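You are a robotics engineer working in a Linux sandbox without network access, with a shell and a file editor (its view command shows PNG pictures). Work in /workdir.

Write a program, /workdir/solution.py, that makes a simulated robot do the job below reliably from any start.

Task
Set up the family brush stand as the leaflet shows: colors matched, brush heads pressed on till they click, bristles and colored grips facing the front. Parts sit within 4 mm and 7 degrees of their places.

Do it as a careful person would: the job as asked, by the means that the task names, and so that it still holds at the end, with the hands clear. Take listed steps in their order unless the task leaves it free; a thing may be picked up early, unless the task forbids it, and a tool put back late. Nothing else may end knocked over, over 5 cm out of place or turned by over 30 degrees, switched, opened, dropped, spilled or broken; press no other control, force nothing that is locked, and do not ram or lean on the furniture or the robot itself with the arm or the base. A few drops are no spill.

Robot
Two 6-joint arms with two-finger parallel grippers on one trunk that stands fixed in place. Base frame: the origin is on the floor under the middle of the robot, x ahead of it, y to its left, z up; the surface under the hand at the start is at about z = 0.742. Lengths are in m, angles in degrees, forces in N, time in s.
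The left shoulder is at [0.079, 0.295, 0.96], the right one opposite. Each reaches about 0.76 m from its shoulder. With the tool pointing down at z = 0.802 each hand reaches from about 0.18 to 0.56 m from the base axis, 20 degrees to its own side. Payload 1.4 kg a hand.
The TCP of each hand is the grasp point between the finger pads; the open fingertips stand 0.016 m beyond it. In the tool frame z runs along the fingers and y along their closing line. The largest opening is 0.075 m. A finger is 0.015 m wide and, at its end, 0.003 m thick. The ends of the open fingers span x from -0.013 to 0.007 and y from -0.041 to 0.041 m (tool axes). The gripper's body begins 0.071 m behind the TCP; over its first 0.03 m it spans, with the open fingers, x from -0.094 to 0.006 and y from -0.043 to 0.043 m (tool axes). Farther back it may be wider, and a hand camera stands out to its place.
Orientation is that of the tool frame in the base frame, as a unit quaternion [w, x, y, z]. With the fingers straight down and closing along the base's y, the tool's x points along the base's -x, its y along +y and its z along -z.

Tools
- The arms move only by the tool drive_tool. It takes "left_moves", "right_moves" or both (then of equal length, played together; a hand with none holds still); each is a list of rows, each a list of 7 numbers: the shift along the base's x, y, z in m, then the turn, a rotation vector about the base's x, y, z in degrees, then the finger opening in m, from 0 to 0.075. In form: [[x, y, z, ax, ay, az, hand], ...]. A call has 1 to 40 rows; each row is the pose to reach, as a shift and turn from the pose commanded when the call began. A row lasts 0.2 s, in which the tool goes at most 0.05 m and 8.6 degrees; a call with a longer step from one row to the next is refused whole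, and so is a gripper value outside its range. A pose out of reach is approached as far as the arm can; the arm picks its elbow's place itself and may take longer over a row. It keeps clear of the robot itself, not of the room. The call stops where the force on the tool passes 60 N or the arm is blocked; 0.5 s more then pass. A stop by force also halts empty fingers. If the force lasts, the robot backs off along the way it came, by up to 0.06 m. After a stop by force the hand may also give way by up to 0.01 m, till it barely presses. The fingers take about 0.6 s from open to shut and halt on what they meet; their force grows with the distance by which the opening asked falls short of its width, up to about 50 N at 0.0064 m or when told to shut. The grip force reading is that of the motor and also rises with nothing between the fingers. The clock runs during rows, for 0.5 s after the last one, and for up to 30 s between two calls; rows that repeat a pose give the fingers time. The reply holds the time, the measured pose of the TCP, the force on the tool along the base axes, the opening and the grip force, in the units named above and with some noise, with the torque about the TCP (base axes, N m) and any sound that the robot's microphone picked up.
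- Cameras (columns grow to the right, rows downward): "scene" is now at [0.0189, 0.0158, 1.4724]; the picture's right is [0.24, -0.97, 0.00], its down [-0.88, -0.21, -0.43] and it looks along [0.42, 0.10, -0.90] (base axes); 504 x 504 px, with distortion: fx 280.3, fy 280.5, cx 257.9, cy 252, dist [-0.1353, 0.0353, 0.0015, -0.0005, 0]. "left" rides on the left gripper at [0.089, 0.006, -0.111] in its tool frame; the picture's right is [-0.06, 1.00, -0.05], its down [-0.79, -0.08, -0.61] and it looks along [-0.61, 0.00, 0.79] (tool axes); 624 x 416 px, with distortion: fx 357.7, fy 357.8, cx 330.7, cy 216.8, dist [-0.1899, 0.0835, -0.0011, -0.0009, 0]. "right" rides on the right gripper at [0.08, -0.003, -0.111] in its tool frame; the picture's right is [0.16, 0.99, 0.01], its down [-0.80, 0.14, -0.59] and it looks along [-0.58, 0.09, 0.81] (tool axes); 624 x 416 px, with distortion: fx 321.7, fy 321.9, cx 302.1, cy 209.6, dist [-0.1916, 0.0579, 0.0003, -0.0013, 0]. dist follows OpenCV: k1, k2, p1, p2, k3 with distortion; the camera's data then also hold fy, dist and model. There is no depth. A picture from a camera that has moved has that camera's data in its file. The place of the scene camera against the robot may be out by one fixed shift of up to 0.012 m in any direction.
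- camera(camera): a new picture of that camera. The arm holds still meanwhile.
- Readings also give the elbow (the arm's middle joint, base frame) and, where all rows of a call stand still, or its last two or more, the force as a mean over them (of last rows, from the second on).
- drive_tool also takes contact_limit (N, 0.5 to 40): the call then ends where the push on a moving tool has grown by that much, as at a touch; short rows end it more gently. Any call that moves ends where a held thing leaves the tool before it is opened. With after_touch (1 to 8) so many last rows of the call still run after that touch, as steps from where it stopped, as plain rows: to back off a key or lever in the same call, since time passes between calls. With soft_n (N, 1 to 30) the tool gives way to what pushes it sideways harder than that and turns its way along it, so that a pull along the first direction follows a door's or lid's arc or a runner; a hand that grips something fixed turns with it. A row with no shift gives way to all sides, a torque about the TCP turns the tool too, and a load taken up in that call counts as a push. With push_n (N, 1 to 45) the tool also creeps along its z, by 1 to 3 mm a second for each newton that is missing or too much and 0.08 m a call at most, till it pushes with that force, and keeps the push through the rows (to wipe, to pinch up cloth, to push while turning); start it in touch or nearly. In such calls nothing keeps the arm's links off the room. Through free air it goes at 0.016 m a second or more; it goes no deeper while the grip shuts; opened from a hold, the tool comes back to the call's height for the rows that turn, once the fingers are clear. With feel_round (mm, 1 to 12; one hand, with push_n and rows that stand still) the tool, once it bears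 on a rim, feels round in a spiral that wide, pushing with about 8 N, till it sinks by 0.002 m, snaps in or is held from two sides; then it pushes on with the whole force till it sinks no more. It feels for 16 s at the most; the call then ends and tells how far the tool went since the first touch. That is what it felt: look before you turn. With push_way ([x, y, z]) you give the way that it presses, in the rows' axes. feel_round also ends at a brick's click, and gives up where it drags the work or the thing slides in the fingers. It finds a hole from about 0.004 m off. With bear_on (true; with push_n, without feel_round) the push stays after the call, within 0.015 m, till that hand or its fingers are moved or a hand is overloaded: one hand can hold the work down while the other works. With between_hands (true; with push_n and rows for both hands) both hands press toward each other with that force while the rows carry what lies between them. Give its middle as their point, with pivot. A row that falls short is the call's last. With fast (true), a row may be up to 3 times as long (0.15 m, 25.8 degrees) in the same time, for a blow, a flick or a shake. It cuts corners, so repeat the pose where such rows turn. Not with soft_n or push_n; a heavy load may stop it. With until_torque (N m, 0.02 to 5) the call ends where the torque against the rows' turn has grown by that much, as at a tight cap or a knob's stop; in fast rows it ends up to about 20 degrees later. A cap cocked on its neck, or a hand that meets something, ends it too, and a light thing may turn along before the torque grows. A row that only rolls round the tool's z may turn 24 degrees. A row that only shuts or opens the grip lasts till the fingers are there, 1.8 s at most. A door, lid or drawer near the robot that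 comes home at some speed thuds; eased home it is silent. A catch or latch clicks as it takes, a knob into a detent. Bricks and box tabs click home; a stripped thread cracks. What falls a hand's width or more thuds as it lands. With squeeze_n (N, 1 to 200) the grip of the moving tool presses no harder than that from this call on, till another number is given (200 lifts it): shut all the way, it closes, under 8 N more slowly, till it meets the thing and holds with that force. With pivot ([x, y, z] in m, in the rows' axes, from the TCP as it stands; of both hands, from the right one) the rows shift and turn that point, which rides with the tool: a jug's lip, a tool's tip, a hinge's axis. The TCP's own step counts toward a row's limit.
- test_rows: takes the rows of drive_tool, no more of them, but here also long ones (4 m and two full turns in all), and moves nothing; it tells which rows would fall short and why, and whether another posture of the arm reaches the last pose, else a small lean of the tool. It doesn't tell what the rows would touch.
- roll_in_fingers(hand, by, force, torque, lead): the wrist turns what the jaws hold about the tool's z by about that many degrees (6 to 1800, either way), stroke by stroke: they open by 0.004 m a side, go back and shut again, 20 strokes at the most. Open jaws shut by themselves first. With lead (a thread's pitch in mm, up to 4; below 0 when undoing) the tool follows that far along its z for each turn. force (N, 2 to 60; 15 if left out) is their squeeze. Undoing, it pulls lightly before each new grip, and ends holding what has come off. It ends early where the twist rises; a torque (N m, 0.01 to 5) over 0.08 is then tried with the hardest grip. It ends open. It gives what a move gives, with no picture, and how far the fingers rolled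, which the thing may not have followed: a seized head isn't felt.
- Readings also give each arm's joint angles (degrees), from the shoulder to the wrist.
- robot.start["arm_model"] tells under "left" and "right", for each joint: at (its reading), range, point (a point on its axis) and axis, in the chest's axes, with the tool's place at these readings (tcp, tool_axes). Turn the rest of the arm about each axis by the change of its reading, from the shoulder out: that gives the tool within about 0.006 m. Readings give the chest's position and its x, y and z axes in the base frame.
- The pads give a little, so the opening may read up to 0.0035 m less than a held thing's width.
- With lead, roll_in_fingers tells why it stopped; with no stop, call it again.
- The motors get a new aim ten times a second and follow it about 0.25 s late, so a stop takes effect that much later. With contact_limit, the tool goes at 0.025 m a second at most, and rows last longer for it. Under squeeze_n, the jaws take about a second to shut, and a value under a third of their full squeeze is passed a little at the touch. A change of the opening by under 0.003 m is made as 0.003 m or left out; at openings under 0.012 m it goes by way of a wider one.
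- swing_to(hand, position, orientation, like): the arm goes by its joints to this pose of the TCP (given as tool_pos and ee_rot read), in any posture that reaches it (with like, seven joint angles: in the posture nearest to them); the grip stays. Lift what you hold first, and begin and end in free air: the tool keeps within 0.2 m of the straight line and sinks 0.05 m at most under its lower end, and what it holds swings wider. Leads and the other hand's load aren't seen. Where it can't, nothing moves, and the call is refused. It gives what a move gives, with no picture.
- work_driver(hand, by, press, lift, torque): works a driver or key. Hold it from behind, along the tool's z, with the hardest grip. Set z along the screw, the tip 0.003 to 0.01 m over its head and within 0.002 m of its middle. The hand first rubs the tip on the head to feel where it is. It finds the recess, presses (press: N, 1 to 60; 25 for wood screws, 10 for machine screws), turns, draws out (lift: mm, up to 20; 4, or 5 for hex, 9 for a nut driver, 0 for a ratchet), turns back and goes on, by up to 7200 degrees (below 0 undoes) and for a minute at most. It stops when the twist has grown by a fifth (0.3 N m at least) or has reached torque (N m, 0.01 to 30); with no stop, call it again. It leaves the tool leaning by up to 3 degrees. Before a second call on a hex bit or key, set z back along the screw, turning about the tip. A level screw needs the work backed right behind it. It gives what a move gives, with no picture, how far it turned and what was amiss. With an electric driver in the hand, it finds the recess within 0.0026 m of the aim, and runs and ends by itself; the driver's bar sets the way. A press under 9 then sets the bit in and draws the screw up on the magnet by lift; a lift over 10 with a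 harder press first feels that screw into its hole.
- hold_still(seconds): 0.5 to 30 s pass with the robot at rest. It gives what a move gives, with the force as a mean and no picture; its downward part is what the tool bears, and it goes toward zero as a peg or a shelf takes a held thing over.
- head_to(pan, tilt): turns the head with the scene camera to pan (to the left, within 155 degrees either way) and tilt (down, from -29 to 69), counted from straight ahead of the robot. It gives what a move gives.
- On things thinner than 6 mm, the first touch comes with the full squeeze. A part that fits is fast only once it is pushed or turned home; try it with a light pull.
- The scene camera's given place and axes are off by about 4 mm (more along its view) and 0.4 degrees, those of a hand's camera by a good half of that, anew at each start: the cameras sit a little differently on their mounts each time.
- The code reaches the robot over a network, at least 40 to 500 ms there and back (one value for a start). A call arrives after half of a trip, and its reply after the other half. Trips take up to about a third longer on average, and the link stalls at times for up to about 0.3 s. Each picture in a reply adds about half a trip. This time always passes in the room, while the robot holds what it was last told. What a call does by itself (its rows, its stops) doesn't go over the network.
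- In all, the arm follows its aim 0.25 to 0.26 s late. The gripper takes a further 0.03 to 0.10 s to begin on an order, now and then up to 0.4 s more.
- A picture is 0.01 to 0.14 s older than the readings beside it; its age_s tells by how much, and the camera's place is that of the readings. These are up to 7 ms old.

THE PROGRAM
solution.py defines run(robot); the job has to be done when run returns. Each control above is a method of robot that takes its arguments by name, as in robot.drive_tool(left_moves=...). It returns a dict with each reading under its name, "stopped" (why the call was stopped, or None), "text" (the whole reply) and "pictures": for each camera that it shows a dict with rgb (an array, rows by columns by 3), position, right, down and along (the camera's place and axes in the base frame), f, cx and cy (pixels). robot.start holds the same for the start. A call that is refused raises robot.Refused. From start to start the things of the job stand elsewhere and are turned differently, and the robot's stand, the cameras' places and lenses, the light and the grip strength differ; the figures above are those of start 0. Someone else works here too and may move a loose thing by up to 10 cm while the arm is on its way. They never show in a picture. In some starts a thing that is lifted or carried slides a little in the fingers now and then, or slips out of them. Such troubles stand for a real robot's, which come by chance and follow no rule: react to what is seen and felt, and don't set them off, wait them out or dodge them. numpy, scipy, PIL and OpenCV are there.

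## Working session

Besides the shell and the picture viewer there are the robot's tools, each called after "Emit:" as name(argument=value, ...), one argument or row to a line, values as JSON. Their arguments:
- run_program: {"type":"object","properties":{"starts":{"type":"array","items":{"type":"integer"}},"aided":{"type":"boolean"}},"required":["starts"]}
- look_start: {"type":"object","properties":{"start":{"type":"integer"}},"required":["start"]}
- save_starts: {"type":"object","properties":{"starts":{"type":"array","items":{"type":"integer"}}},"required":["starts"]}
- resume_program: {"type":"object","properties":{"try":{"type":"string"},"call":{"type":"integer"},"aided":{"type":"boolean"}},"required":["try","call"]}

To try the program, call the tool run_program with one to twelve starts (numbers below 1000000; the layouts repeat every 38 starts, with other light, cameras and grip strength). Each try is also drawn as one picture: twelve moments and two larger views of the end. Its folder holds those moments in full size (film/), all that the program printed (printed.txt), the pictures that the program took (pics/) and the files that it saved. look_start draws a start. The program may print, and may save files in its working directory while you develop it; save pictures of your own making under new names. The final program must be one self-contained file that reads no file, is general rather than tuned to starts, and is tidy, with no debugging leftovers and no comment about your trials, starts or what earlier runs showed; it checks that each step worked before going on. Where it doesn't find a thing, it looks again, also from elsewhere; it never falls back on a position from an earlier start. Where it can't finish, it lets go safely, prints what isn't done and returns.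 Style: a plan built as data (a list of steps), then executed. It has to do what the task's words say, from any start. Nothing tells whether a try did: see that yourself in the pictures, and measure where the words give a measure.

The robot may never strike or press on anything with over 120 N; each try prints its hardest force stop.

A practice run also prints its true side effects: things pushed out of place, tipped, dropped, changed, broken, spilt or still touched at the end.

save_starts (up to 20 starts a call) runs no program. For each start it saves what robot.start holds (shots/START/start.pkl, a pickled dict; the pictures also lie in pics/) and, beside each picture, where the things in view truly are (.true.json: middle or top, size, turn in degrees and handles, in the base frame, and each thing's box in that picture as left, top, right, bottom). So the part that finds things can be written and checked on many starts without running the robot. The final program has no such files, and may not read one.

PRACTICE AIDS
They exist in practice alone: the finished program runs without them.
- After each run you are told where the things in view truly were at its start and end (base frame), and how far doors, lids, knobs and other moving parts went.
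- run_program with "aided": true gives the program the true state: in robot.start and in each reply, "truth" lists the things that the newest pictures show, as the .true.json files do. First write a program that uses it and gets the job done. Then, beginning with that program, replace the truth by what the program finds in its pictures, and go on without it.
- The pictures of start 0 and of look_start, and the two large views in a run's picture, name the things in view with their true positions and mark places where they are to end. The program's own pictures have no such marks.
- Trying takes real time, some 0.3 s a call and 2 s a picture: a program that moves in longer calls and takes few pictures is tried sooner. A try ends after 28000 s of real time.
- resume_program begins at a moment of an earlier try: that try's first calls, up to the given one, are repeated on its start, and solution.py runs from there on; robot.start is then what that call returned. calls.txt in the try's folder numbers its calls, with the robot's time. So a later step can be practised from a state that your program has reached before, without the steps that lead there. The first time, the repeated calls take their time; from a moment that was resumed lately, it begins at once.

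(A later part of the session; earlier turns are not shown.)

```bash
cd /workdir; cat src/p8_planning.py
```

```text
# ---------------------------------------------------------------- planning

class Hold:
    """How a kind of thing is held, how deep it sits in its place and how much play it has there.

    heights maps those of the fingertips over the thing's foot to a cost. widths maps the hand's
    azimuth against the thing to the thing's width; a round thing has one width for all azimuths.
    """

    def __init__(self, heights, widths, squeeze, depth, play, bite=0, leans=(0,)):
        self.heights, self.squeeze, self.bite, self.leans = heights, squeeze, bite, leans
        self.depth, self.play = depth, play
        self.widths = widths if isinstance(widths, dict) else dict.fromkeys(np.arange(0, 360, 7.5), widths)


HOLDS = {'floss': Hold({24: 0, 33: 2}, {0: 44, 90: 18, 180: 44, 270: 18}, squeeze=15, depth=12, play=0.8),
         'saucer': Hold({6: 0}, 56, squeeze=12, depth=5, play=0.5),
         'cup': Hold({56: 0}, 55, squeeze=10, depth=12, play=2, bite=3),
         'handle': Hold({55: 0, 72: 0, 88: 0}, 28, squeeze=30, depth=18, play=0.5, bite=6),
         'ring': Hold({0.8: 0, 4.8: 10}, 18, squeeze=10, depth=30, play=0.4, leans=(0, 5, 10, 15)),
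         'head': Hold({6: 0, 14: 3}, 14, squeeze=25, depth=22, play=0.2)}
PITCHES = np.arange(0, 91, 5)
FINGER_ROOM, TRAVEL_ROOM, LIFT, HOVER = 8, 28, 32, 14


def hand_balls(arm):
    """Rows of x, y, z, radius and finger side for balls that cover the hand, with its fingers shut."""
    balls = []
    for z in (15, 8, 0, -11.6, -22, -32, -42, -55, -69):
        back, thick = (np.interp(-z, -FINGER[:, 0], FINGER[:, k]) for k in (1, 2))
        radius = thick / 2
        for x in np.linspace(FINGER_FRONT - 0.6 * radius, back + 0.6 * radius, 3 if z > 5 else 5):
            balls += [(x, side * radius, min(z, 14), radius, side) for side in (1, -1)]
    balls += [(x, y, -86, 18, 0) for x in (-81, -56, -31, -6) for y in (-30, 0, 30)]
    balls += [(-44, 0, z, 33, 0) for z in (-115, -140, -166, -195)]
    lens = carry(arm.camera.local(), [0, 0, -5])
    return np.array(balls + [(*lens, 20, 0)] + [(x, lens[1], -125, 13, 0) for x in (5, 30, 55)])


def thing_balls(thing, frame):
    """Balls that cover a thing at that pose."""
    if thing.height > 3 * thing.radius:
        points, radius = np.outer(np.linspace(thing.radius / 2, thing.height - thing.radius, 12), UP), thing.radius
    else:
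        points, radius = on_round(*grid(np.arange(0, 360, 30), [thing.radius], [0, thing.height])), 0
    return np.c_[carry(frame, points), np.tile([radius, 0], (len(points), 1))]


def clearance(world, tools, balls, gaps, ignore=None, over=None):
    """The least distance between the hand and anything else, for each of the tool's poses.

    With over, only what stands higher than that counts, and the rims of the trays.
    """
    local = balls[:, :3] + np.multiply.outer(np.multiply.outer(gaps, balls[:, 4]), [0, 0.5, 0])
    points = carry(tools, local)
    room = points[..., 2] - (0 if over else world.table() + world.unknown_height(points))
    for thing in world.located():
        if thing is not ignore and not thing.in_hand():
            frame = thing.pose()
            near = norm(points - thing.middle()) < np.hypot(1.42 * thing.radius, thing.height / 2) + 70
            inside = carry(inverse(frame), points[near])
            for solid in thing.bodies:
                low = over and upright(frame) and carry(frame @ solid.at, solid.high)[2] < over
                if not low or thing.kind == 'tray':
                    room[near] = np.minimum(room[near], solid.distance(inside, TRAY_RIM if low else 0))
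    return (room - balls[:, 3]).min(-1)


def viewpoint(world, arm, target, distance, azimuth, pitch):
    """The free pose of the tool that comes nearest to that view of the target, and how far it falls short."""
    farther, aside, steeper = grid([0, -40, 20, 45, 80, 130, 200], np.arange(-180, 180, 12), np.arange(0, 71, 10) - pitch)
    axes = aim(azimuth + aside, pitch + steeper)
    sight = carry(arm.camera.local(), np.outer(distance + farther, unit(np.array([0, -0.22, 1]))))
    tools = pose(target) @ axes @ shift(*-sight.T)
    shortfall = (farther / 50) ** 2 + (aside / 30) ** 2 + (steeper / 20) ** 2
    reached = np.nonzero(joint_margin(arm.solve(tools)) > 3)[0]
    free = reached[clearance(world, tools[reached], hand_balls(arm), 75) > 22] if len(reached) else ()
    return min(((shortfall[k], tools[k]) for k in free), key=lambda item: item[0], default=(np.inf, None))


def route(world, arm, goal, opening):
    """Joint angles to pass through on the way to goal, so that the hand keeps away from everything."""
    balls = np.vstack([hand_balls(arm)] + ([thing_balls(arm.held, arm.held.local())] if arm.held else []))
    gap, ends = max(arm.gap, opening), links(arm.side, [arm.q, goal])[-1]
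    end_rooms = clearance(world, ends, balls, gap)

    def cost(a, b):
        length = norm(np.subtract(b, a) * [9, 9, 6, 4, 3, 2])
        tools = links(arm.side, np.linspace(a, b, int(length / 18) + 3))[-1]
        from_ends = norm(tools[:, None, :3, 3] - ends[:, :3, 3])
        wanted = np.minimum((end_rooms - 2 + 0.2 * from_ends).min(1), TRAVEL_ROOM)
        return length + 40 + 20 * max((wanted - clearance(world, tools, balls, gap)).max(), 0) ** 2, length

    direct, length = cost(arm.q, goal)
    if direct < length + 100:
        return [goal]
    vias = []
    for tool in (ends[0], ends[1], links(arm.side, (arm.q + goal) / 2)[-1]):
        outward = unit((tool[:3, 3] - shoulder(arm.side)) * [1, 1, 0])
        for up, back, lean in zip(*grid([20, 70, 130, 200], [0, 70, 160], [0, 25])):
            q = arm.solve(nudge(tool, np.r_[up * UP - back * outward, lean * np.cross(outward, UP)]))
            if joint_margin(q) > 1:
                vias.append(q)
    leaving, arriving = ([cost(end, via)[0] for via in vias] for end in (arm.q, goal))
    choices = [(direct, [goal])] + [(a + b, [via, goal]) for a, b, via in zip(leaving, arriving, vias)]
    if min(total for total, _ in choices) > length + 500:
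        heights = links(arm.side, vias)[-1][:, 2, 3] if vias else 0
        firsts, seconds = (np.argsort(costs - 3 * heights)[:7] for costs in (leaving, arriving))
        choices += [(leaving[i] + cost(vias[i], vias[j])[0] + arriving[j], [vias[i], vias[j], goal])
                    for i in firsts for j in seconds]
    total, path = min(choices, key=lambda choice: choice[0])
    if total > length + 7000:
        raise Trouble('there is no free way for the hand')
    return path


class Grasps:
    """All the ways for an arm to hold a thing at a given pose, with a cost for each.

    The arrays run over azimuth (against the thing), pitch and height. With reverse, the hand
    comes from the thing's foot.
    """

    def __init__(self, world, arm, thing, frame, lift, reverse=False):
        hold = HOLDS[thing.kind]
        self.arm, self.azimuths = arm, np.array(list(hold.widths))
        azimuth, pitch, height = np.meshgrid(self.azimuths, PITCHES, list(hold.heights), indexing='ij')
        self.widths = np.array(list(hold.widths.values()))[:, None, None] + 0 * pitch
        self.grasps = (turn(2, azimuth) @ shift(hold.bite * np.sin(pitch * RAD), 0, height + 8 * reverse)
                       @ turn(0, 180 * reverse) @ aim(0, pitch)
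                       @ shift(-np.interp(pitch, [0, 45], [1.4, 6.4]), 0, -FINGER[0, 0]))
        self.backs = np.minimum((thing.radius + 22) / np.sin(np.maximum(pitch, 1) * RAD),
                                (thing.height - height + max(hold.depth, 22)) / np.cos(pitch * RAD))
        tools = frame @ self.grasps
        stations = [tools, tools @ shift(z=-self.backs / 2), tools @ shift(z=-self.backs), shift(z=lift) @ tools]
        angles = [arm.solve(station) for station in stations]
        margin = np.min([joint_margin(q) for q in angles], 0)
        self.costs = np.full(pitch.shape, np.inf)
        chosen = (margin > 1.5) & (np.abs(tools[..., 2, 1]) < 0.3) & (tools[..., 2, 2] < 0.05)
        if chosen.any():
            balls, gaps = hand_balls(arm), np.minimum(self.widths[chosen] + 2 * FINGER_ROOM, 75)
            tips = (balls[:, 2] > -5) & (balls[:, 4] != 0)
            floor = frame[2, 3] if upright(frame) else world.table() + world.support(frame[:3, 3])
            room = np.min([clearance(world, station[chosen], balls[~tips], gaps, thing) for station in stations]
                          + [clearance(world, tools[chosen], balls[tips], gaps - less, thing, floor + 5.5) + less / 8
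                             for less in (0, FINGER_ROOM, 2 * FINGER_ROOM)], 0)
            body = balls[balls[:, 4] == 0]
            own = np.min([solid.distance(carry(self.grasps[chosen], body[:, :3])) - body[:, 3]
                          for solid in thing.bodies], (0, 2))
            room, q = np.minimum(room, own + 3), angles[0][chosen]
            stretch = np.maximum(65 - np.min(angles, 0)[chosen, 2], 0)
            self.costs[chosen] = np.where(room > 0.5, 60 / np.clip(room, 0.5, 16) ** 1.5 + 6 / margin[chosen]
                                          + (stretch / 15) ** 2 + ((q[:, 4] - 90) / 50) ** 2 + (q[:, 5] / 90) ** 2
                                          + ((pitch[chosen] - 20) / 50) ** 2, np.inf)
            self.costs += list(hold.heights.values())

    def pick(self, index):
        return Grasp(self.arm, self.grasps[index], self.widths[index], self.backs[index])


class Grasp:
    """The tool's pose in the thing's frame, the width between the fingers and the length of the approach."""

    def __init__(self, arm, tool, width, back):
        self.arm, self.tool, self.width, self.back = arm, tool, width, back
        self.opening = min(width + 2 * FINGER_ROOM, 75)


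class Transfers:
    """The best ways to carry a thing between two poses, one for each turn that it may be left with."""

    def __init__(self, thing, here, there):
        self.here, self.turns = here, here.azimuths
        self.costs, self.picks = np.full(len(self.turns), np.inf), {}
        for k in np.nonzero(here.widths[:, 0, 0] == here.widths[0, 0, 0])[0]:
            for lean in HOLDS[thing.kind].leans:
                skip = lean // PITCHES[1]
                costs = here.costs[:, :len(PITCHES) - skip] + np.roll(there.costs, -k, 0)[:, skip:] + 0.9 * lean
                if costs.min() < self.costs[k]:
                    self.costs[k], self.picks[k] = costs.min(), (np.unravel_index(costs.argmin(), costs.shape), lean)

    def pick(self, k):
        """The grasp, and the thing's pose against its goal at the end."""
        index, lean = self.picks[k]
        azimuth = self.turns[index[0]]
        return self.here.pick(index), turn(2, azimuth + self.turns[k]) @ turn(1, -lean) @ turn(2, -azimuth)


def turning_cost(thing, angles):
    left = np.abs(wrap(angles, SYMMETRY[thing.kind])) if thing.kind in SYMMETRY else 0 * angles
    return np.where(left > 1, np.inf if thing.kind == 'floss' else 3.5 + left / 25, 0)


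def inland(world, points):
    """How far each point lies inside the area that the trays and the stand span, where the table is sure to be."""
    corners = [carry(thing.pose(), thing.bodies[-1].high * np.c_[(*grid([1, -1], [1, -1], [0]),)])[:, :2]
               for thing in world.located() if thing.kind in ('tray', 'stand')]
    hull = cv2.convexHull(np.vstack(corners).astype(np.float32))
    return np.array([cv2.pointPolygonTest(hull, (x, y), True) for x, y, _ in points])


def free_spots(world, thing):
    """Level places with room for the thing; the roomiest come first."""
    others, spots = [other for other in world.located() if other is not thing], []
    places = np.c_[(*grid(np.arange(200, 650, 15), np.arange(-500, 500, 15), [world.table()]),)]
    for place in places[inland(world, places) > thing.radius + 10]:
        levels = world.support(place + on_round(np.arange(0, 360, 60), thing.radius + 20, 0))
        if not np.ptp(levels) and levels[0] < DECK:
            spot = place + levels[0] * UP
            room = min(solid.distance(carry(inverse(other.pose()), spot + 10 * UP)) for other in others
                       for solid in other.bodies[:-1 if other.kind == 'tray' else None])
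            spots += [(room, spot)] * int(room > thing.radius + 20)
    apart = []
    for _, spot in sorted(spots, key=lambda item: -item[0]):
        if all(norm(spot - other) > 65 for other in apart):
            apart.append(spot)
    return apart


def standing_poses(world, thing):
    return [pose(place) @ turn(2, angle) for place in free_spots(world, thing)
            for angle in range(0, 180, 20 if thing.kind == 'floss' else 180)]


def lying_poses(world, thing):
    """Free poses to lay a fallen thing down in, so that it can be taken from another side."""
    poses, balls = [], thing_balls(thing, np.eye(4))
    for place in [] if upright(thing.pose()) else free_spots(world, thing):
        for frame in pose(place) @ turn(2, np.arange(0, 360, 45)) @ lying(thing):
            points = carry(frame, balls[:, :3])
            if (not np.ptp(world.support(points)) and inland(world, points).min() > 15
                    and clearance(world, frame, balls, 0, thing, place[2] + 5.5) > 8):
                poses.append(frame)
    return poses[::len(poses) // 60 + 1]


class Stop:
    """A pose of a thing on its way. onward is the cost of the rest of the way, for each turn that it may have there."""

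    def __init__(self, world, thing, frame, lift=LIFT):
        self.thing, self.frame, self.onward = thing, frame, np.inf
        self.grasps = {(arm, reverse): Grasps(world, arm, thing, frame, lift, reverse)
                       for arm in world.arms.values() for reverse in {False, not upright(frame)}}

    def ways(self, stops):
        """For each stop and way to hold the thing: the costs by its turn here and by what is added, and the transfers."""
        for stop in stops:
            for key in self.grasps.keys() & stop.grasps.keys():
                if max(self.grasps[key].costs.min(), stop.grasps[key].costs.min(), np.min(stop.onward)) < np.inf:
                    transfers = Transfers(self.thing, self.grasps[key], stop.grasps[key])
                    turns = np.arange(len(transfers.turns))
                    yield transfers.costs + stop.onward.take(turns[:, None] + turns, mode='wrap'), transfers, stop


def plan_carry(world, thing, goal):
    """How to carry the thing toward goal: the grasp, the ending, and the spot to set it down at first, if any."""
    start, end = Stop(world, thing, thing.pose()), Stop(world, thing, goal, HOLDS[thing.kind].depth + HOVER)
    end.onward = turning_cost(thing, np.array(list(HOLDS[thing.kind].widths)))
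    # A head has to stand somewhere first, to be turned the right way.
    stops = [end] if upright(start.frame) or thing.kind != 'head' else []
    options = list(start.ways(stops))
    for poses, following in ((standing_poses, [end]), (lying_poses, stops)):
        if min((costs[0].min() for costs, _, _ in options), default=np.inf) > (16 if poses is standing_poses else 45):
            added = [Stop(world, thing, frame) for frame in poses(world, thing)]
            for stop in added:
                for costs, _, _ in stop.ways(following):
                    stop.onward = np.minimum(stop.onward, costs.min(1) + 5)
            stops += added
            options += start.ways(added)
    costs, transfers, stop = min(options, key=lambda option: option[0][0].min(), default=([[np.inf]], None, None))
    if np.min(costs[0]) == np.inf:
        raise Trouble(f'neither hand can bring the {thing.name} to its place')
    return *transfers.pick(costs[0].argmin()), None if stop is end else stop.frame


def plan_stroke(world, thing, angle):
    """The best grasp to turn a thing in its place toward angle, and how far it can turn it."""
    way, best = int(np.sign(angle)), (0, None, 0)
    for arm in world.arms.values():
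        grasps = Grasps(world, arm, thing, thing.pose(), 3)
        costs, step = grasps.costs, grasps.azimuths[1]
        for count in range(1, int(abs(angle) / step) + 2):
            costs = np.maximum(costs, np.roll(grasps.costs, -way * count, 0))
            amount = min(count * step, abs(angle))
            worth = 1 / np.ceil(abs(angle) / amount) / (costs.min() + 4)
            if worth > best[0]:
                best = (worth, grasps.pick(np.unravel_index(costs.argmin(), costs.shape)), way * amount)
    if not best[1]:
        raise Trouble(f'neither hand can turn the {thing.name}')
    return best[1:]
```

```bash
cd /workdir; cat src/p9_skills.py src/pa_plan.py
```

```text
# ---------------------------------------------------------------- looking

HEAD_VIEWS = [(3, 58), (20, 55), (-15, 55), (3, 45), (3, 68)]
# Distance, azimuth (against the line from the shoulder) and pitch of the views for a search.
SEARCH_VIEWS = [(370, 0, 10), (360, 35, 20), (360, -35, 20), (290, 15, 0), (290, -60, 20), (290, 60, 20)]


class Scout:
    """Moves the hands about and finds things with the cameras."""

    def __init__(self, robot):
        self.robot, self.world = robot, World(robot)
        self.arms, self.picture = list(self.world.arms.values()), None
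        self.parked = set()

    def look(self, arm):
        self.picture = self.world.shoot(arm.camera)
        return self.world.study(self.picture)

    def go(self, arm, tool, opening):
        goal = arm.solve(tool)
        if joint_margin(goal) < -1.5:
            raise Trouble('the place is out of reach')
        arm.follow(route(self.world, arm, goal, opening), 110 if arm.held else 170, opening=opening)

    def park(self, arm):
        if arm not in self.parked:
            side = SIDES[arm.side]
            self.go(arm, shift(285, 440 * side, 1025) @ aim(28 * side, 25), arm.opening)
            self.parked.add(arm)

    def clear_hands(self):
        for arm in self.arms:
            self.park(arm)

    def travel(self, arm, tool, opening=None):
        for other in self.arms:
            if other is not arm:
                self.park(other)
        self.parked.discard(arm)
        self.go(arm, tool, arm.opening if opening is None else opening)

    def view(self, arm, target, distance, swing, pitch):
        """Looks at a place with one hand's camera. Returns the matches, or None if there is no such view."""
        azimuth = heading(target - shoulder(arm.side)) + swing + RANDOM.uniform(-8, 8)
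        tool = viewpoint(self.world, arm, target, distance, azimuth, pitch)[1]
        if tool is None:
            return None
        self.travel(arm, tool, 75)
        return self.look(arm)

    def inspect(self, thing, azimuth=None, pitch=25, distance=190):
        """Looks at a thing from close by, with the hand that has the better view. Tells whether it is there."""
        target, options = thing.middle(), []
        for arm in self.arms:
            way = heading(target - shoulder(arm.side)) + RANDOM.uniform(-40, 40) if azimuth is None else azimuth
            shortfall, tool = viewpoint(self.world, arm, target, distance + thing.radius, way, pitch)
            options.append((shortfall + (arm in self.parked), arm, tool))
        _, arm, tool = min(options, key=lambda option: option[0])
        if tool is None:
            raise Trouble(f'there is no view of the {thing.name}')
        self.travel(arm, tool, 75)
        match = self.look(arm).get(thing)
        return bool(match and match.good)

    def overlook(self, things):
        """Looks for large things with the scene camera."""
        self.clear_hands()
        for pan, dip in HEAD_VIEWS:
            self.robot.head_to(pan=pan, tilt=dip)
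            picture = self.world.shoot(self.world.overview)
            self.world.study(picture)
            for thing in things:
                if not thing.known:
                    self.world.find(picture, thing, np.array([700 if thing.kind == 'leaflet' else 440, 70]),
                                    480 if thing.kind == 'tray' else 280)
            if all(thing.known for thing in things):
                return

    def spot(self, things, centre, radius):
        """Looks for the things in the last picture, and drops finds that it does not bear out."""
        for thing in things:
            if thing.known and not thing.holder and thing.missed >= np.clip(thing.seen, 1, 2):
                thing.known = False
            if not thing.known:
                self.world.find(self.picture, thing, centre, radius)

    def search(self, things, centre, radius, views=SEARCH_VIEWS):
        """Looks at a place from several sides, till each of the missing things has been seen there a few times."""
        centre, missing = np.r_[centre[:2], self.world.table() + 10], [thing for thing in things if not thing.known]
        arm = min(self.arms, key=lambda arm: norm(centre - shoulder(arm.side)))
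        for view in views:
            if all(thing.known and thing.seen > 2 for thing in missing):
                break
            if self.view(arm, centre, *view) is not None:
                self.spot(missing, centre, radius)
        for thing in missing:
            if thing.known and thing.seen < 2:
                thing.known = self.recognise(thing)

    def search_everywhere(self, things):
        for centre in zip(*grid([340, 530], [30, -200, 260, -420, 480])):
            self.search(things, np.array(centre), 200, SEARCH_VIEWS[1:4])
        for thing in things:
            if not thing.known:
                raise Trouble(f'the {thing.name} is nowhere to be seen')

    def survey(self):
        """Finds all the things of the job."""
        world = self.world
        for kind in ('leaflet', 'stand', 'tray', 'tray', 'cup', 'floss', 'saucer', 'head', 'head', 'head'):
            world.add(kind)
        for colour in COLOURS:
            world.add('handle', colour)
            world.add('ring', colour)
        self.overlook(world.named('leaflet', 'stand', 'tray'))
        stand = world.named('stand')[0]
        for arm, kinds in zip(self.arms, (('cup', 'floss', 'handle'), ('saucer', 'ring', 'head'))):
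            if stand.known:
                self.view(arm, stand.place(), 370, 20, 25)
            trays = [tray for tray in world.named('tray') if tray.known]
            for tray in sorted(trays, key=lambda tray: -SIDES[arm.side] * tray.place()[1]):
                self.search(world.named(*kinds), tray.place(), 220)
        self.search_everywhere([thing for thing in world.things if thing.kind not in SCENERY])
        for tray in trays:
            world.furnish(tray, min(world.named('handle', 'head'), key=lambda t: norm(t.place() - tray.place())).kind)

    def recognise(self, thing):
        """Tells whether the thing is at or near the place where it should be."""
        for distance, leeway in ((190, 0), (240, 3), (170, 5)):
            thing.loosen([leeway] * 6 if thing.radius < 50 else [leeway, leeway, 0, 0, 0, leeway / 2])
            if self.inspect(thing, distance=distance):
                thing.missed = 0
                return True
        return False

    def relocate(self):
        """Finds the things again that are no longer where they were seen."""
        for thing in self.world.things:
            if thing.known and thing.missed > 2 and not thing.holder and thing.kind not in SCENERY:
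                thing.known = self.recognise(thing)
        for thing in self.world.things:
            if not thing.known and thing.kind not in SCENERY:
                self.search([thing], thing.place(), MOVED_BY + thing.height)
                if not thing.known and thing.kind == 'stand':
                    self.overlook([thing])
                self.search_everywhere([thing])

    def read_turn(self, thing):
        """Looks at a handle's grip or a head's bristles till it is clear which way they face."""
        pitch, distance, wanted = (35, 180, 1) if thing.kind == 'handle' else (10, 150, 2)
        thing.readings = 0
        for count, swing in enumerate((25, -25, 60, -60, 0, 100, -100)):
            self.inspect(thing, yaw(thing.pose()) + 90 + swing, pitch, distance)
            if thing.kind == 'head' and not thing.seated() and not (count and thing.readings):
                self.world.read_bristles(self.picture, thing)
            if thing.missed > 1 and not thing.seated():
                thing.known = False
                raise Trouble(f'the {thing.name} is not where it was')
            if thing.readings >= wanted and thing.doubt() < 1.5:
                return


# ---------------------------------------------------------------- handling

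FIT_LENGTH = 14     # a head has to be pressed over the last part of its way
FLEX = 0.3          # mm by which the hand gives way unseen for each N
TURN_SLACK = 2
# Where to try to put a thing in, along and across the line of sight.
TRIALS = [(0, 0), (0, 0), (2, 0), (-2, 0), (0, 2), (0, -2), (4, 0), (-4, 0)]


class Seat:
    """A place for a thing, given against the thing that bears it, or a spot to stand it on."""

    def __init__(self, bearer, offset):
        self.bearer, self.offset = bearer, offset

    def pose(self):
        if not self.bearer:
            return self.offset
        to_front = turn(2, -yaw(self.bearer.local()) if self.bearer.seated() else 0)
        return self.bearer.pose() @ to_front @ self.offset

    def height(self, thing):
        return thing.place()[2] - self.pose()[2, 3]

    def holds(self, thing):
        off = inverse(self.pose()) @ thing.pose()
        return norm(off[:2, 3]) < 3 and abs(off[2, 3]) < 2.6 and tilt(off) < 4

    def turn_left(self, thing):
        """The turn that would make the thing face the front."""
        return wrap(yaw(self.pose()) - yaw(thing.pose()), SYMMETRY[thing.kind]) if thing.kind in SYMMETRY else 0


class Worker(Scout):
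    """Picks things up and puts them in their places."""

    def __init__(self, robot):
        super().__init__(robot)
        self.seats, self.last_grasp, self.taken_from = {}, None, None

    def confirm(self, arm, thing, place):
        match = self.look(arm).get(thing)
        if match and match.share > 0.3 and not match.good or norm(thing.place() - place) > 12:
            thing.missed += 3
            raise Trouble(f'the {thing.name} is not where it was')

    def grasp(self, thing, grasp):
        arm, place = grasp.arm, thing.place()
        self.travel(arm, thing.pose() @ grasp.tool @ shift(z=-grasp.back), grasp.opening)
        for back in (0.4 * grasp.back, 0):
            self.confirm(arm, thing, place)
            self.last_grasp = grasp
            arm.glide(thing.pose() @ grasp.tool @ shift(z=-back), 30)
        self.look(arm)
        arm.settle(thing.pose() @ grasp.tool, [1.3, 1.3, 1.2, 3, 3, 4], tries=6)
        arm.grip(0, HOLDS[thing.kind].squeeze)
        if abs(arm.gap - grasp.width) > 4.5:
            thing.missed += 3
            raise Trouble(f'the fingers missed the {thing.name}')
        thing.loosen([0.8, 0.8, 0.4, 1.2, 1.2, 1] if upright(thing.pose()) else [2, 2, 1, 3, 3, 3])
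        self.taken_from = thing.pose()
        thing.pass_to(arm)
        self.centre_in_fingers(thing)
        self.look(arm)

    def centre_in_fingers(self, thing):
        """Tells the filter that the thing's axis lies midway between the pads."""
        state, local = self.world.state, thing.local()
        state.loosen(thing.slots, [0, 2, 0, 0, 0, 0])
        level = (np.array([0, 0, 8]) - local[:3, 3]) @ local[:3, 2]
        arms = np.outer([level - 15, level + 15], local[:3, 2])
        rows = state.pick(thing.slots, np.array([lever(arm)[1] for arm in arms]))
        state.tell(rows, -local[1, 3] - arms[:, 1], [0.3, 0.3])

    def still_held(self):
        return self.last_grasp.arm.gap > 0.6 * self.last_grasp.width

    def watch(self, thing):
        """Checks that the thing is still in the fingers and looks how it sits there."""
        if not self.still_held():
            raise Trouble(f'the {thing.name} has slipped out of the fingers')
        self.look(thing.holder)

    def release(self):
        grasp, self.last_grasp = self.last_grasp, None
        arm, thing = grasp.arm, grasp.arm.held
        arm.relax()
        if thing:
            thing.pass_to(None)
            thing.loosen([1, 1, 1.5, 1.5, 1.5, 1])
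        arm.grip(grasp.opening)
        arm.back_off(grasp.back)
        match = self.look(arm).get(thing)
        if thing and not (match and match.good):
            thing.missed += 3

    def bring(self, thing, frame, speed=30, force=0.0):
        thing.holder.glide(frame @ inverse(thing.local()), speed, force)

    def line_up(self, thing, seat, offset, tolerance):
        """Holds the thing at an offset from its seat, going by the pictures."""
        limits = [tolerance, tolerance, 1.6, 2.5, 2.5, 1.6 if thing.kind in SYMMETRY else 6]
        for _ in range(3):
            self.watch(thing)
            goal = pose(offset) @ seat.pose()
            if norm(difference(goal, thing.pose()) / limits) < 1.2:
                break
            thing.holder.settle(goal, limits, thing.local(), 8)

    def sink(self, thing, seat, height, leeway, forces):
        """Lowers the thing straight down to a height over its seat, and tells whether it got there."""
        for force in forces:
            self.bring(thing, shift(z=height - seat.height(thing)) @ thing.pose() if height else seat.pose(), 12, force)
            if seat.height(thing) < height + leeway + 1:
                self.watch(thing)
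            if seat.height(thing) < height + leeway:
                return True
        return False

    def insert(self, thing, seat):
        """Brings the held thing into its seat; a head only as far as it goes without pressing."""
        arm, depth = thing.holder, HOLDS[thing.kind].depth
        place = seat.bearer.place()
        self.travel(arm, shift(z=depth + HOVER) @ seat.pose() @ inverse(thing.local()))
        self.watch(thing)
        along, start = unit((thing.place() - arm.camera.pose()[:3, 3]) * [1, 1, 0]), depth
        for count, (ahead, aside) in enumerate(TRIALS):
            offset = ahead * along + aside * np.cross(UP, along) + (start + 3) * UP
            self.bring(thing, pose(offset) @ seat.pose())
            self.line_up(thing, seat, offset, 0.6)
            if seat.bearer.missed > 1 or norm(seat.bearer.place() - place) > 15:
                seat.bearer.missed += 3
                raise Trouble(f'the {seat.bearer.name} is not where it was')
            entered = depth < 7 or start < depth - 7 or self.sink(thing, seat, depth - 7, 4, (0.3, 3))
            if entered and (thing.kind == 'head' or self.sink(thing, seat, 0, 2.8, (2, 5)) or count > 1):
                return
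            start = seat.height(thing) if entered else depth
        raise Trouble(f'the {thing.name} does not go in')

    def press(self, head, seat):
        """Presses a head onto its shaft, harder and harder, till it clicks."""
        arm, clicks, force = head.holder, head.holder.clicks, 0
        home = seat.pose() @ inverse(head.local())
        arm.grip(0, 200)
        while arm.clicks == clicks and force < 52 and tilt(head.pose()) < 7 and self.still_held():
            height = np.clip(seat.height(head) + FLEX * force - 3, 0, FIT_LENGTH)
            force += 4
            arm.bear(shift(z=height) @ home, force)
        height = np.clip(seat.height(head) + FLEX * force, 0, FIT_LENGTH)
        arm.bear(shift(z=height) @ home, 1)
        self.watch(head)
        if arm.clicks == clicks and seat.height(head) > 2:
            raise Trouble('the head does not click')

    def stand_on(self, thing, spot):
        """Stands the held thing on a free spot."""
        seat = Seat(None, spot)
        self.travel(thing.holder, shift(z=LIFT) @ spot @ inverse(thing.local()))
        self.watch(thing)
        self.bring(thing, shift(z=5) @ spot)
        self.touch_down(thing, seat)

    def touch_down(self, thing, seat):
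        self.line_up(thing, seat, 2.5 * UP, 1.2)
        self.sink(thing, seat, -0.5, 2.5, (0.7, 2))
        self.release()
        self.world.rest(thing)

    def twist(self, thing, angle):
        """Turns a thing where it stands, as far toward angle as one grasp allows."""
        grasp, amount = plan_stroke(self.world, thing, angle)
        start = yaw(thing.pose())
        self.grasp(thing, grasp)
        arm, foot = grasp.arm, pose(thing.place())
        angles = start + np.linspace(0, amount, int(abs(amount) / 4) + 2)
        arm.follow(arm.solve(shift(z=2.5) @ foot @ turn(2, angles) @ inverse(thing.local())), 60)
        self.touch_down(thing, Seat(None, foot @ turn(2, angles[-1])))

    def advance(self, thing, seat):
        """Does one thing that brings a part nearer to sitting in its seat."""
        self.world.rest(thing)
        if not upright(thing.pose()):
            self.inspect(thing)
        elif thing.kind == 'head':
            self.read_turn(thing)
        grasp, ending, spot = plan_carry(self.world, thing, seat.pose())
        if thing.kind == 'head' and spot is None and abs(yaw(ending)) > 1:
            self.twist(thing, -yaw(ending))
            return
        self.grasp(thing, grasp)
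        self.bring(thing, shift(z=LIFT) @ thing.pose())
        self.watch(thing)
        if spot is not None:
            self.stand_on(thing, spot @ ending)
            return
        self.insert(thing, Seat(seat.bearer, seat.offset @ ending))
        if thing.kind == 'head':
            self.press(thing, seat)
        seat.bearer.loosen([0.4, 0.4, 0, 0, 0, 1 if seat.bearer.seated() else 0.1])
        self.release()

    def fasten(self, thing, seat):
        """Tells the filter that the thing stands upright in its seat and moves with what bears it."""
        state, play = self.world.state, HOLDS[thing.kind].play
        thing.pass_to(seat.bearer)
        thing.loosen([0.3, 0.3, 0.7, 0.5, 0.5, 0])
        errors = difference(seat.offset @ turn(2, yaw(thing.local())), thing.local())
        state.tell(state.pick(thing.slots[:5]), errors[:5], [play, play, 0.2, 0.12, 0.12])
        self.seats[thing] = seat

    def work_on(self, thing, seat):
        """Does what the part needs next, and tells whether it is finished."""
        self.relocate()
        if not thing.seated():
            if not seat.holds(thing) and norm(thing.place() - seat.pose()[:3, 3]) < 15:
                self.inspect(thing)
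            if not seat.holds(thing):
                self.advance(thing, seat)
                return False
            self.fasten(thing, seat)
        return thing.kind != 'handle' or self.turn_to_front(thing)

    def turn_to_front(self, handle):
        """Tells whether a handle, and its head if it has one, face the front. If not, it turns them."""
        parts = [handle] + [head for head in self.world.named('head') if head.holder is handle]
        if abs(self.seats[handle].turn_left(handle)) < 20 + 2 * handle.doubt():
            for part in parts:
                self.read_turn(part)
        turns = [self.seats[part].turn_left(part) for part in parts]
        if abs(np.mean(turns)) < TURN_SLACK or len(parts) > 1 and np.abs(turns).max() < 2 * TURN_SLACK:
            return True
        self.twist(handle, np.mean(turns))
        return False

    def fit(self, thing, seat):
        """Gets one part into its seat, facing the front."""
        mishaps = 0
        for _ in range(20):
            try:
                self.recover(seat)
                if self.work_on(thing, seat):
                    return
            except Trouble:
                mishaps += 1
                if mishaps > 5:
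                    raise
        raise Trouble(f'the {thing.name} does not sit right')

    def assemble(self, *parts):
        """Fits parts that are given as (name, name of the bearer, place on the bearer); the farthest comes first."""
        jobs = [(name, Seat(self.world.named(bearer)[0], shift(*place))) for name, bearer, place in parts]
        for name, seat in sorted(jobs, key=lambda job: -job[1].pose()[0, 3]):
            spare = [thing for thing in self.world.named(name) if thing not in self.seats]
            self.fit(min(spare, key=lambda thing: norm(thing.place() - seat.pose()[:3, 3])), seat)

    def check(self, *kinds):
        """Looks at the fitted parts of those kinds once more, and puts right what has shifted."""
        for thing in self.world.named(*kinds):
            if not self.recognise(thing):
                thing.pass_to(None)
                thing.known = False
            self.fit(thing, self.seats[thing])
        for thing in self.world.named(*kinds):
            if abs(self.seats[thing].turn_left(thing)) > 7:
                raise Trouble(f'the {thing.name} does not face the front')

    def put_aside(self, thing):
        """Stands the held thing on the nearest free spot that its hand can reach, or puts it back."""
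        arm, world, grasp = thing.holder, self.world, self.last_grasp
        for place in sorted(free_spots(world, thing), key=lambda place: norm(place - thing.place())):
            spots = pose(place) @ turn(2, np.arange(0, 360, 10))
            tools = spots @ inverse(thing.local())
            margin = np.min([joint_margin(arm.solve(shift(z=up) @ tools)) for up in (0, LIFT)], 0)
            merit = np.minimum(margin, clearance(world, shift(z=8) @ tools, hand_balls(arm), grasp.opening))
            if merit.max() > 3:
                self.stand_on(thing, spots[(merit + 0.01 * margin).argmax()])
                return
        self.stand_on(thing, self.taken_from)

    def recover(self, seat=None):
        """Gets the hand empty and free after something has gone wrong."""
        if not self.last_grasp:
            return
        thing = self.last_grasp.arm.held
        if thing and self.still_held():
            thing.holder.rise(LIFT)
            self.put_aside(thing)
            return
        self.release()
        if thing and seat and norm(thing.place()[:2] - seat.pose()[:2, 3]) < 12:
            home = shift(z=FIT_LENGTH * (thing.kind == 'head')) @ seat.pose()
            thing.put(pose(home[:3, 3]) @ turn(2, yaw(thing.pose())), [3, 3, 5, 2, 2, 10])
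            thing.missed = 3
        elif thing:
            thing.known = False

    def give_up(self):
        """Lets go safely and takes the hands away."""
        for action in (self.recover, self.clear_hands):
            try:
                action()
            except (Trouble, self.robot.Refused) as trouble:
                print(f'The hands may not be clear, because {trouble}.')


# ---------------------------------------------------------------- the job

PLAN = [
    ('find the stand and the parts', 'survey', []),
    ('floss into its slot', 'assemble', [('floss', 'stand', (SLOT, 0, DECK))]),
    ('saucer into its circle', 'assemble', [('saucer', 'stand', (CIRCLE, 0, DECK))]),
    ('cup onto the saucer', 'assemble', [('cup', 'saucer', (0, 0, SAUCER_FLOOR))]),
    ('handles into their sockets, grips to the front', 'assemble',
     [(f'{colour} handle', 'stand', (SOCKETS[colour], 0, DECK)) for colour in COLOURS]),
    ('rings onto their handles', 'assemble',
     [(f'{colour} ring', f'{colour} handle', (0, 0, SHOULDER)) for colour in COLOURS]),
    ('grips still to the front', 'check', ['handle']),
    ('heads pressed on, bristles to the front', 'assemble',
     [('head', f'{colour} handle', (0, 0, COLLAR)) for colour in COLOURS]),
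    ('everything still in place', 'check', ['handle', 'head', 'ring', 'floss', 'saucer', 'cup']),
    ('hands clear', 'clear_hands', []),
]


def run(robot):
    worker = Worker(robot)
    for number, (_, action, arguments) in enumerate(PLAN):
        try:
            getattr(worker, action)(*arguments)
        except (Trouble, robot.Refused) as trouble:
            print(f'Stopped because {trouble}. Not done:', '; '.join(step[0] for step in PLAN[number:]))
            worker.give_up()
            return
```

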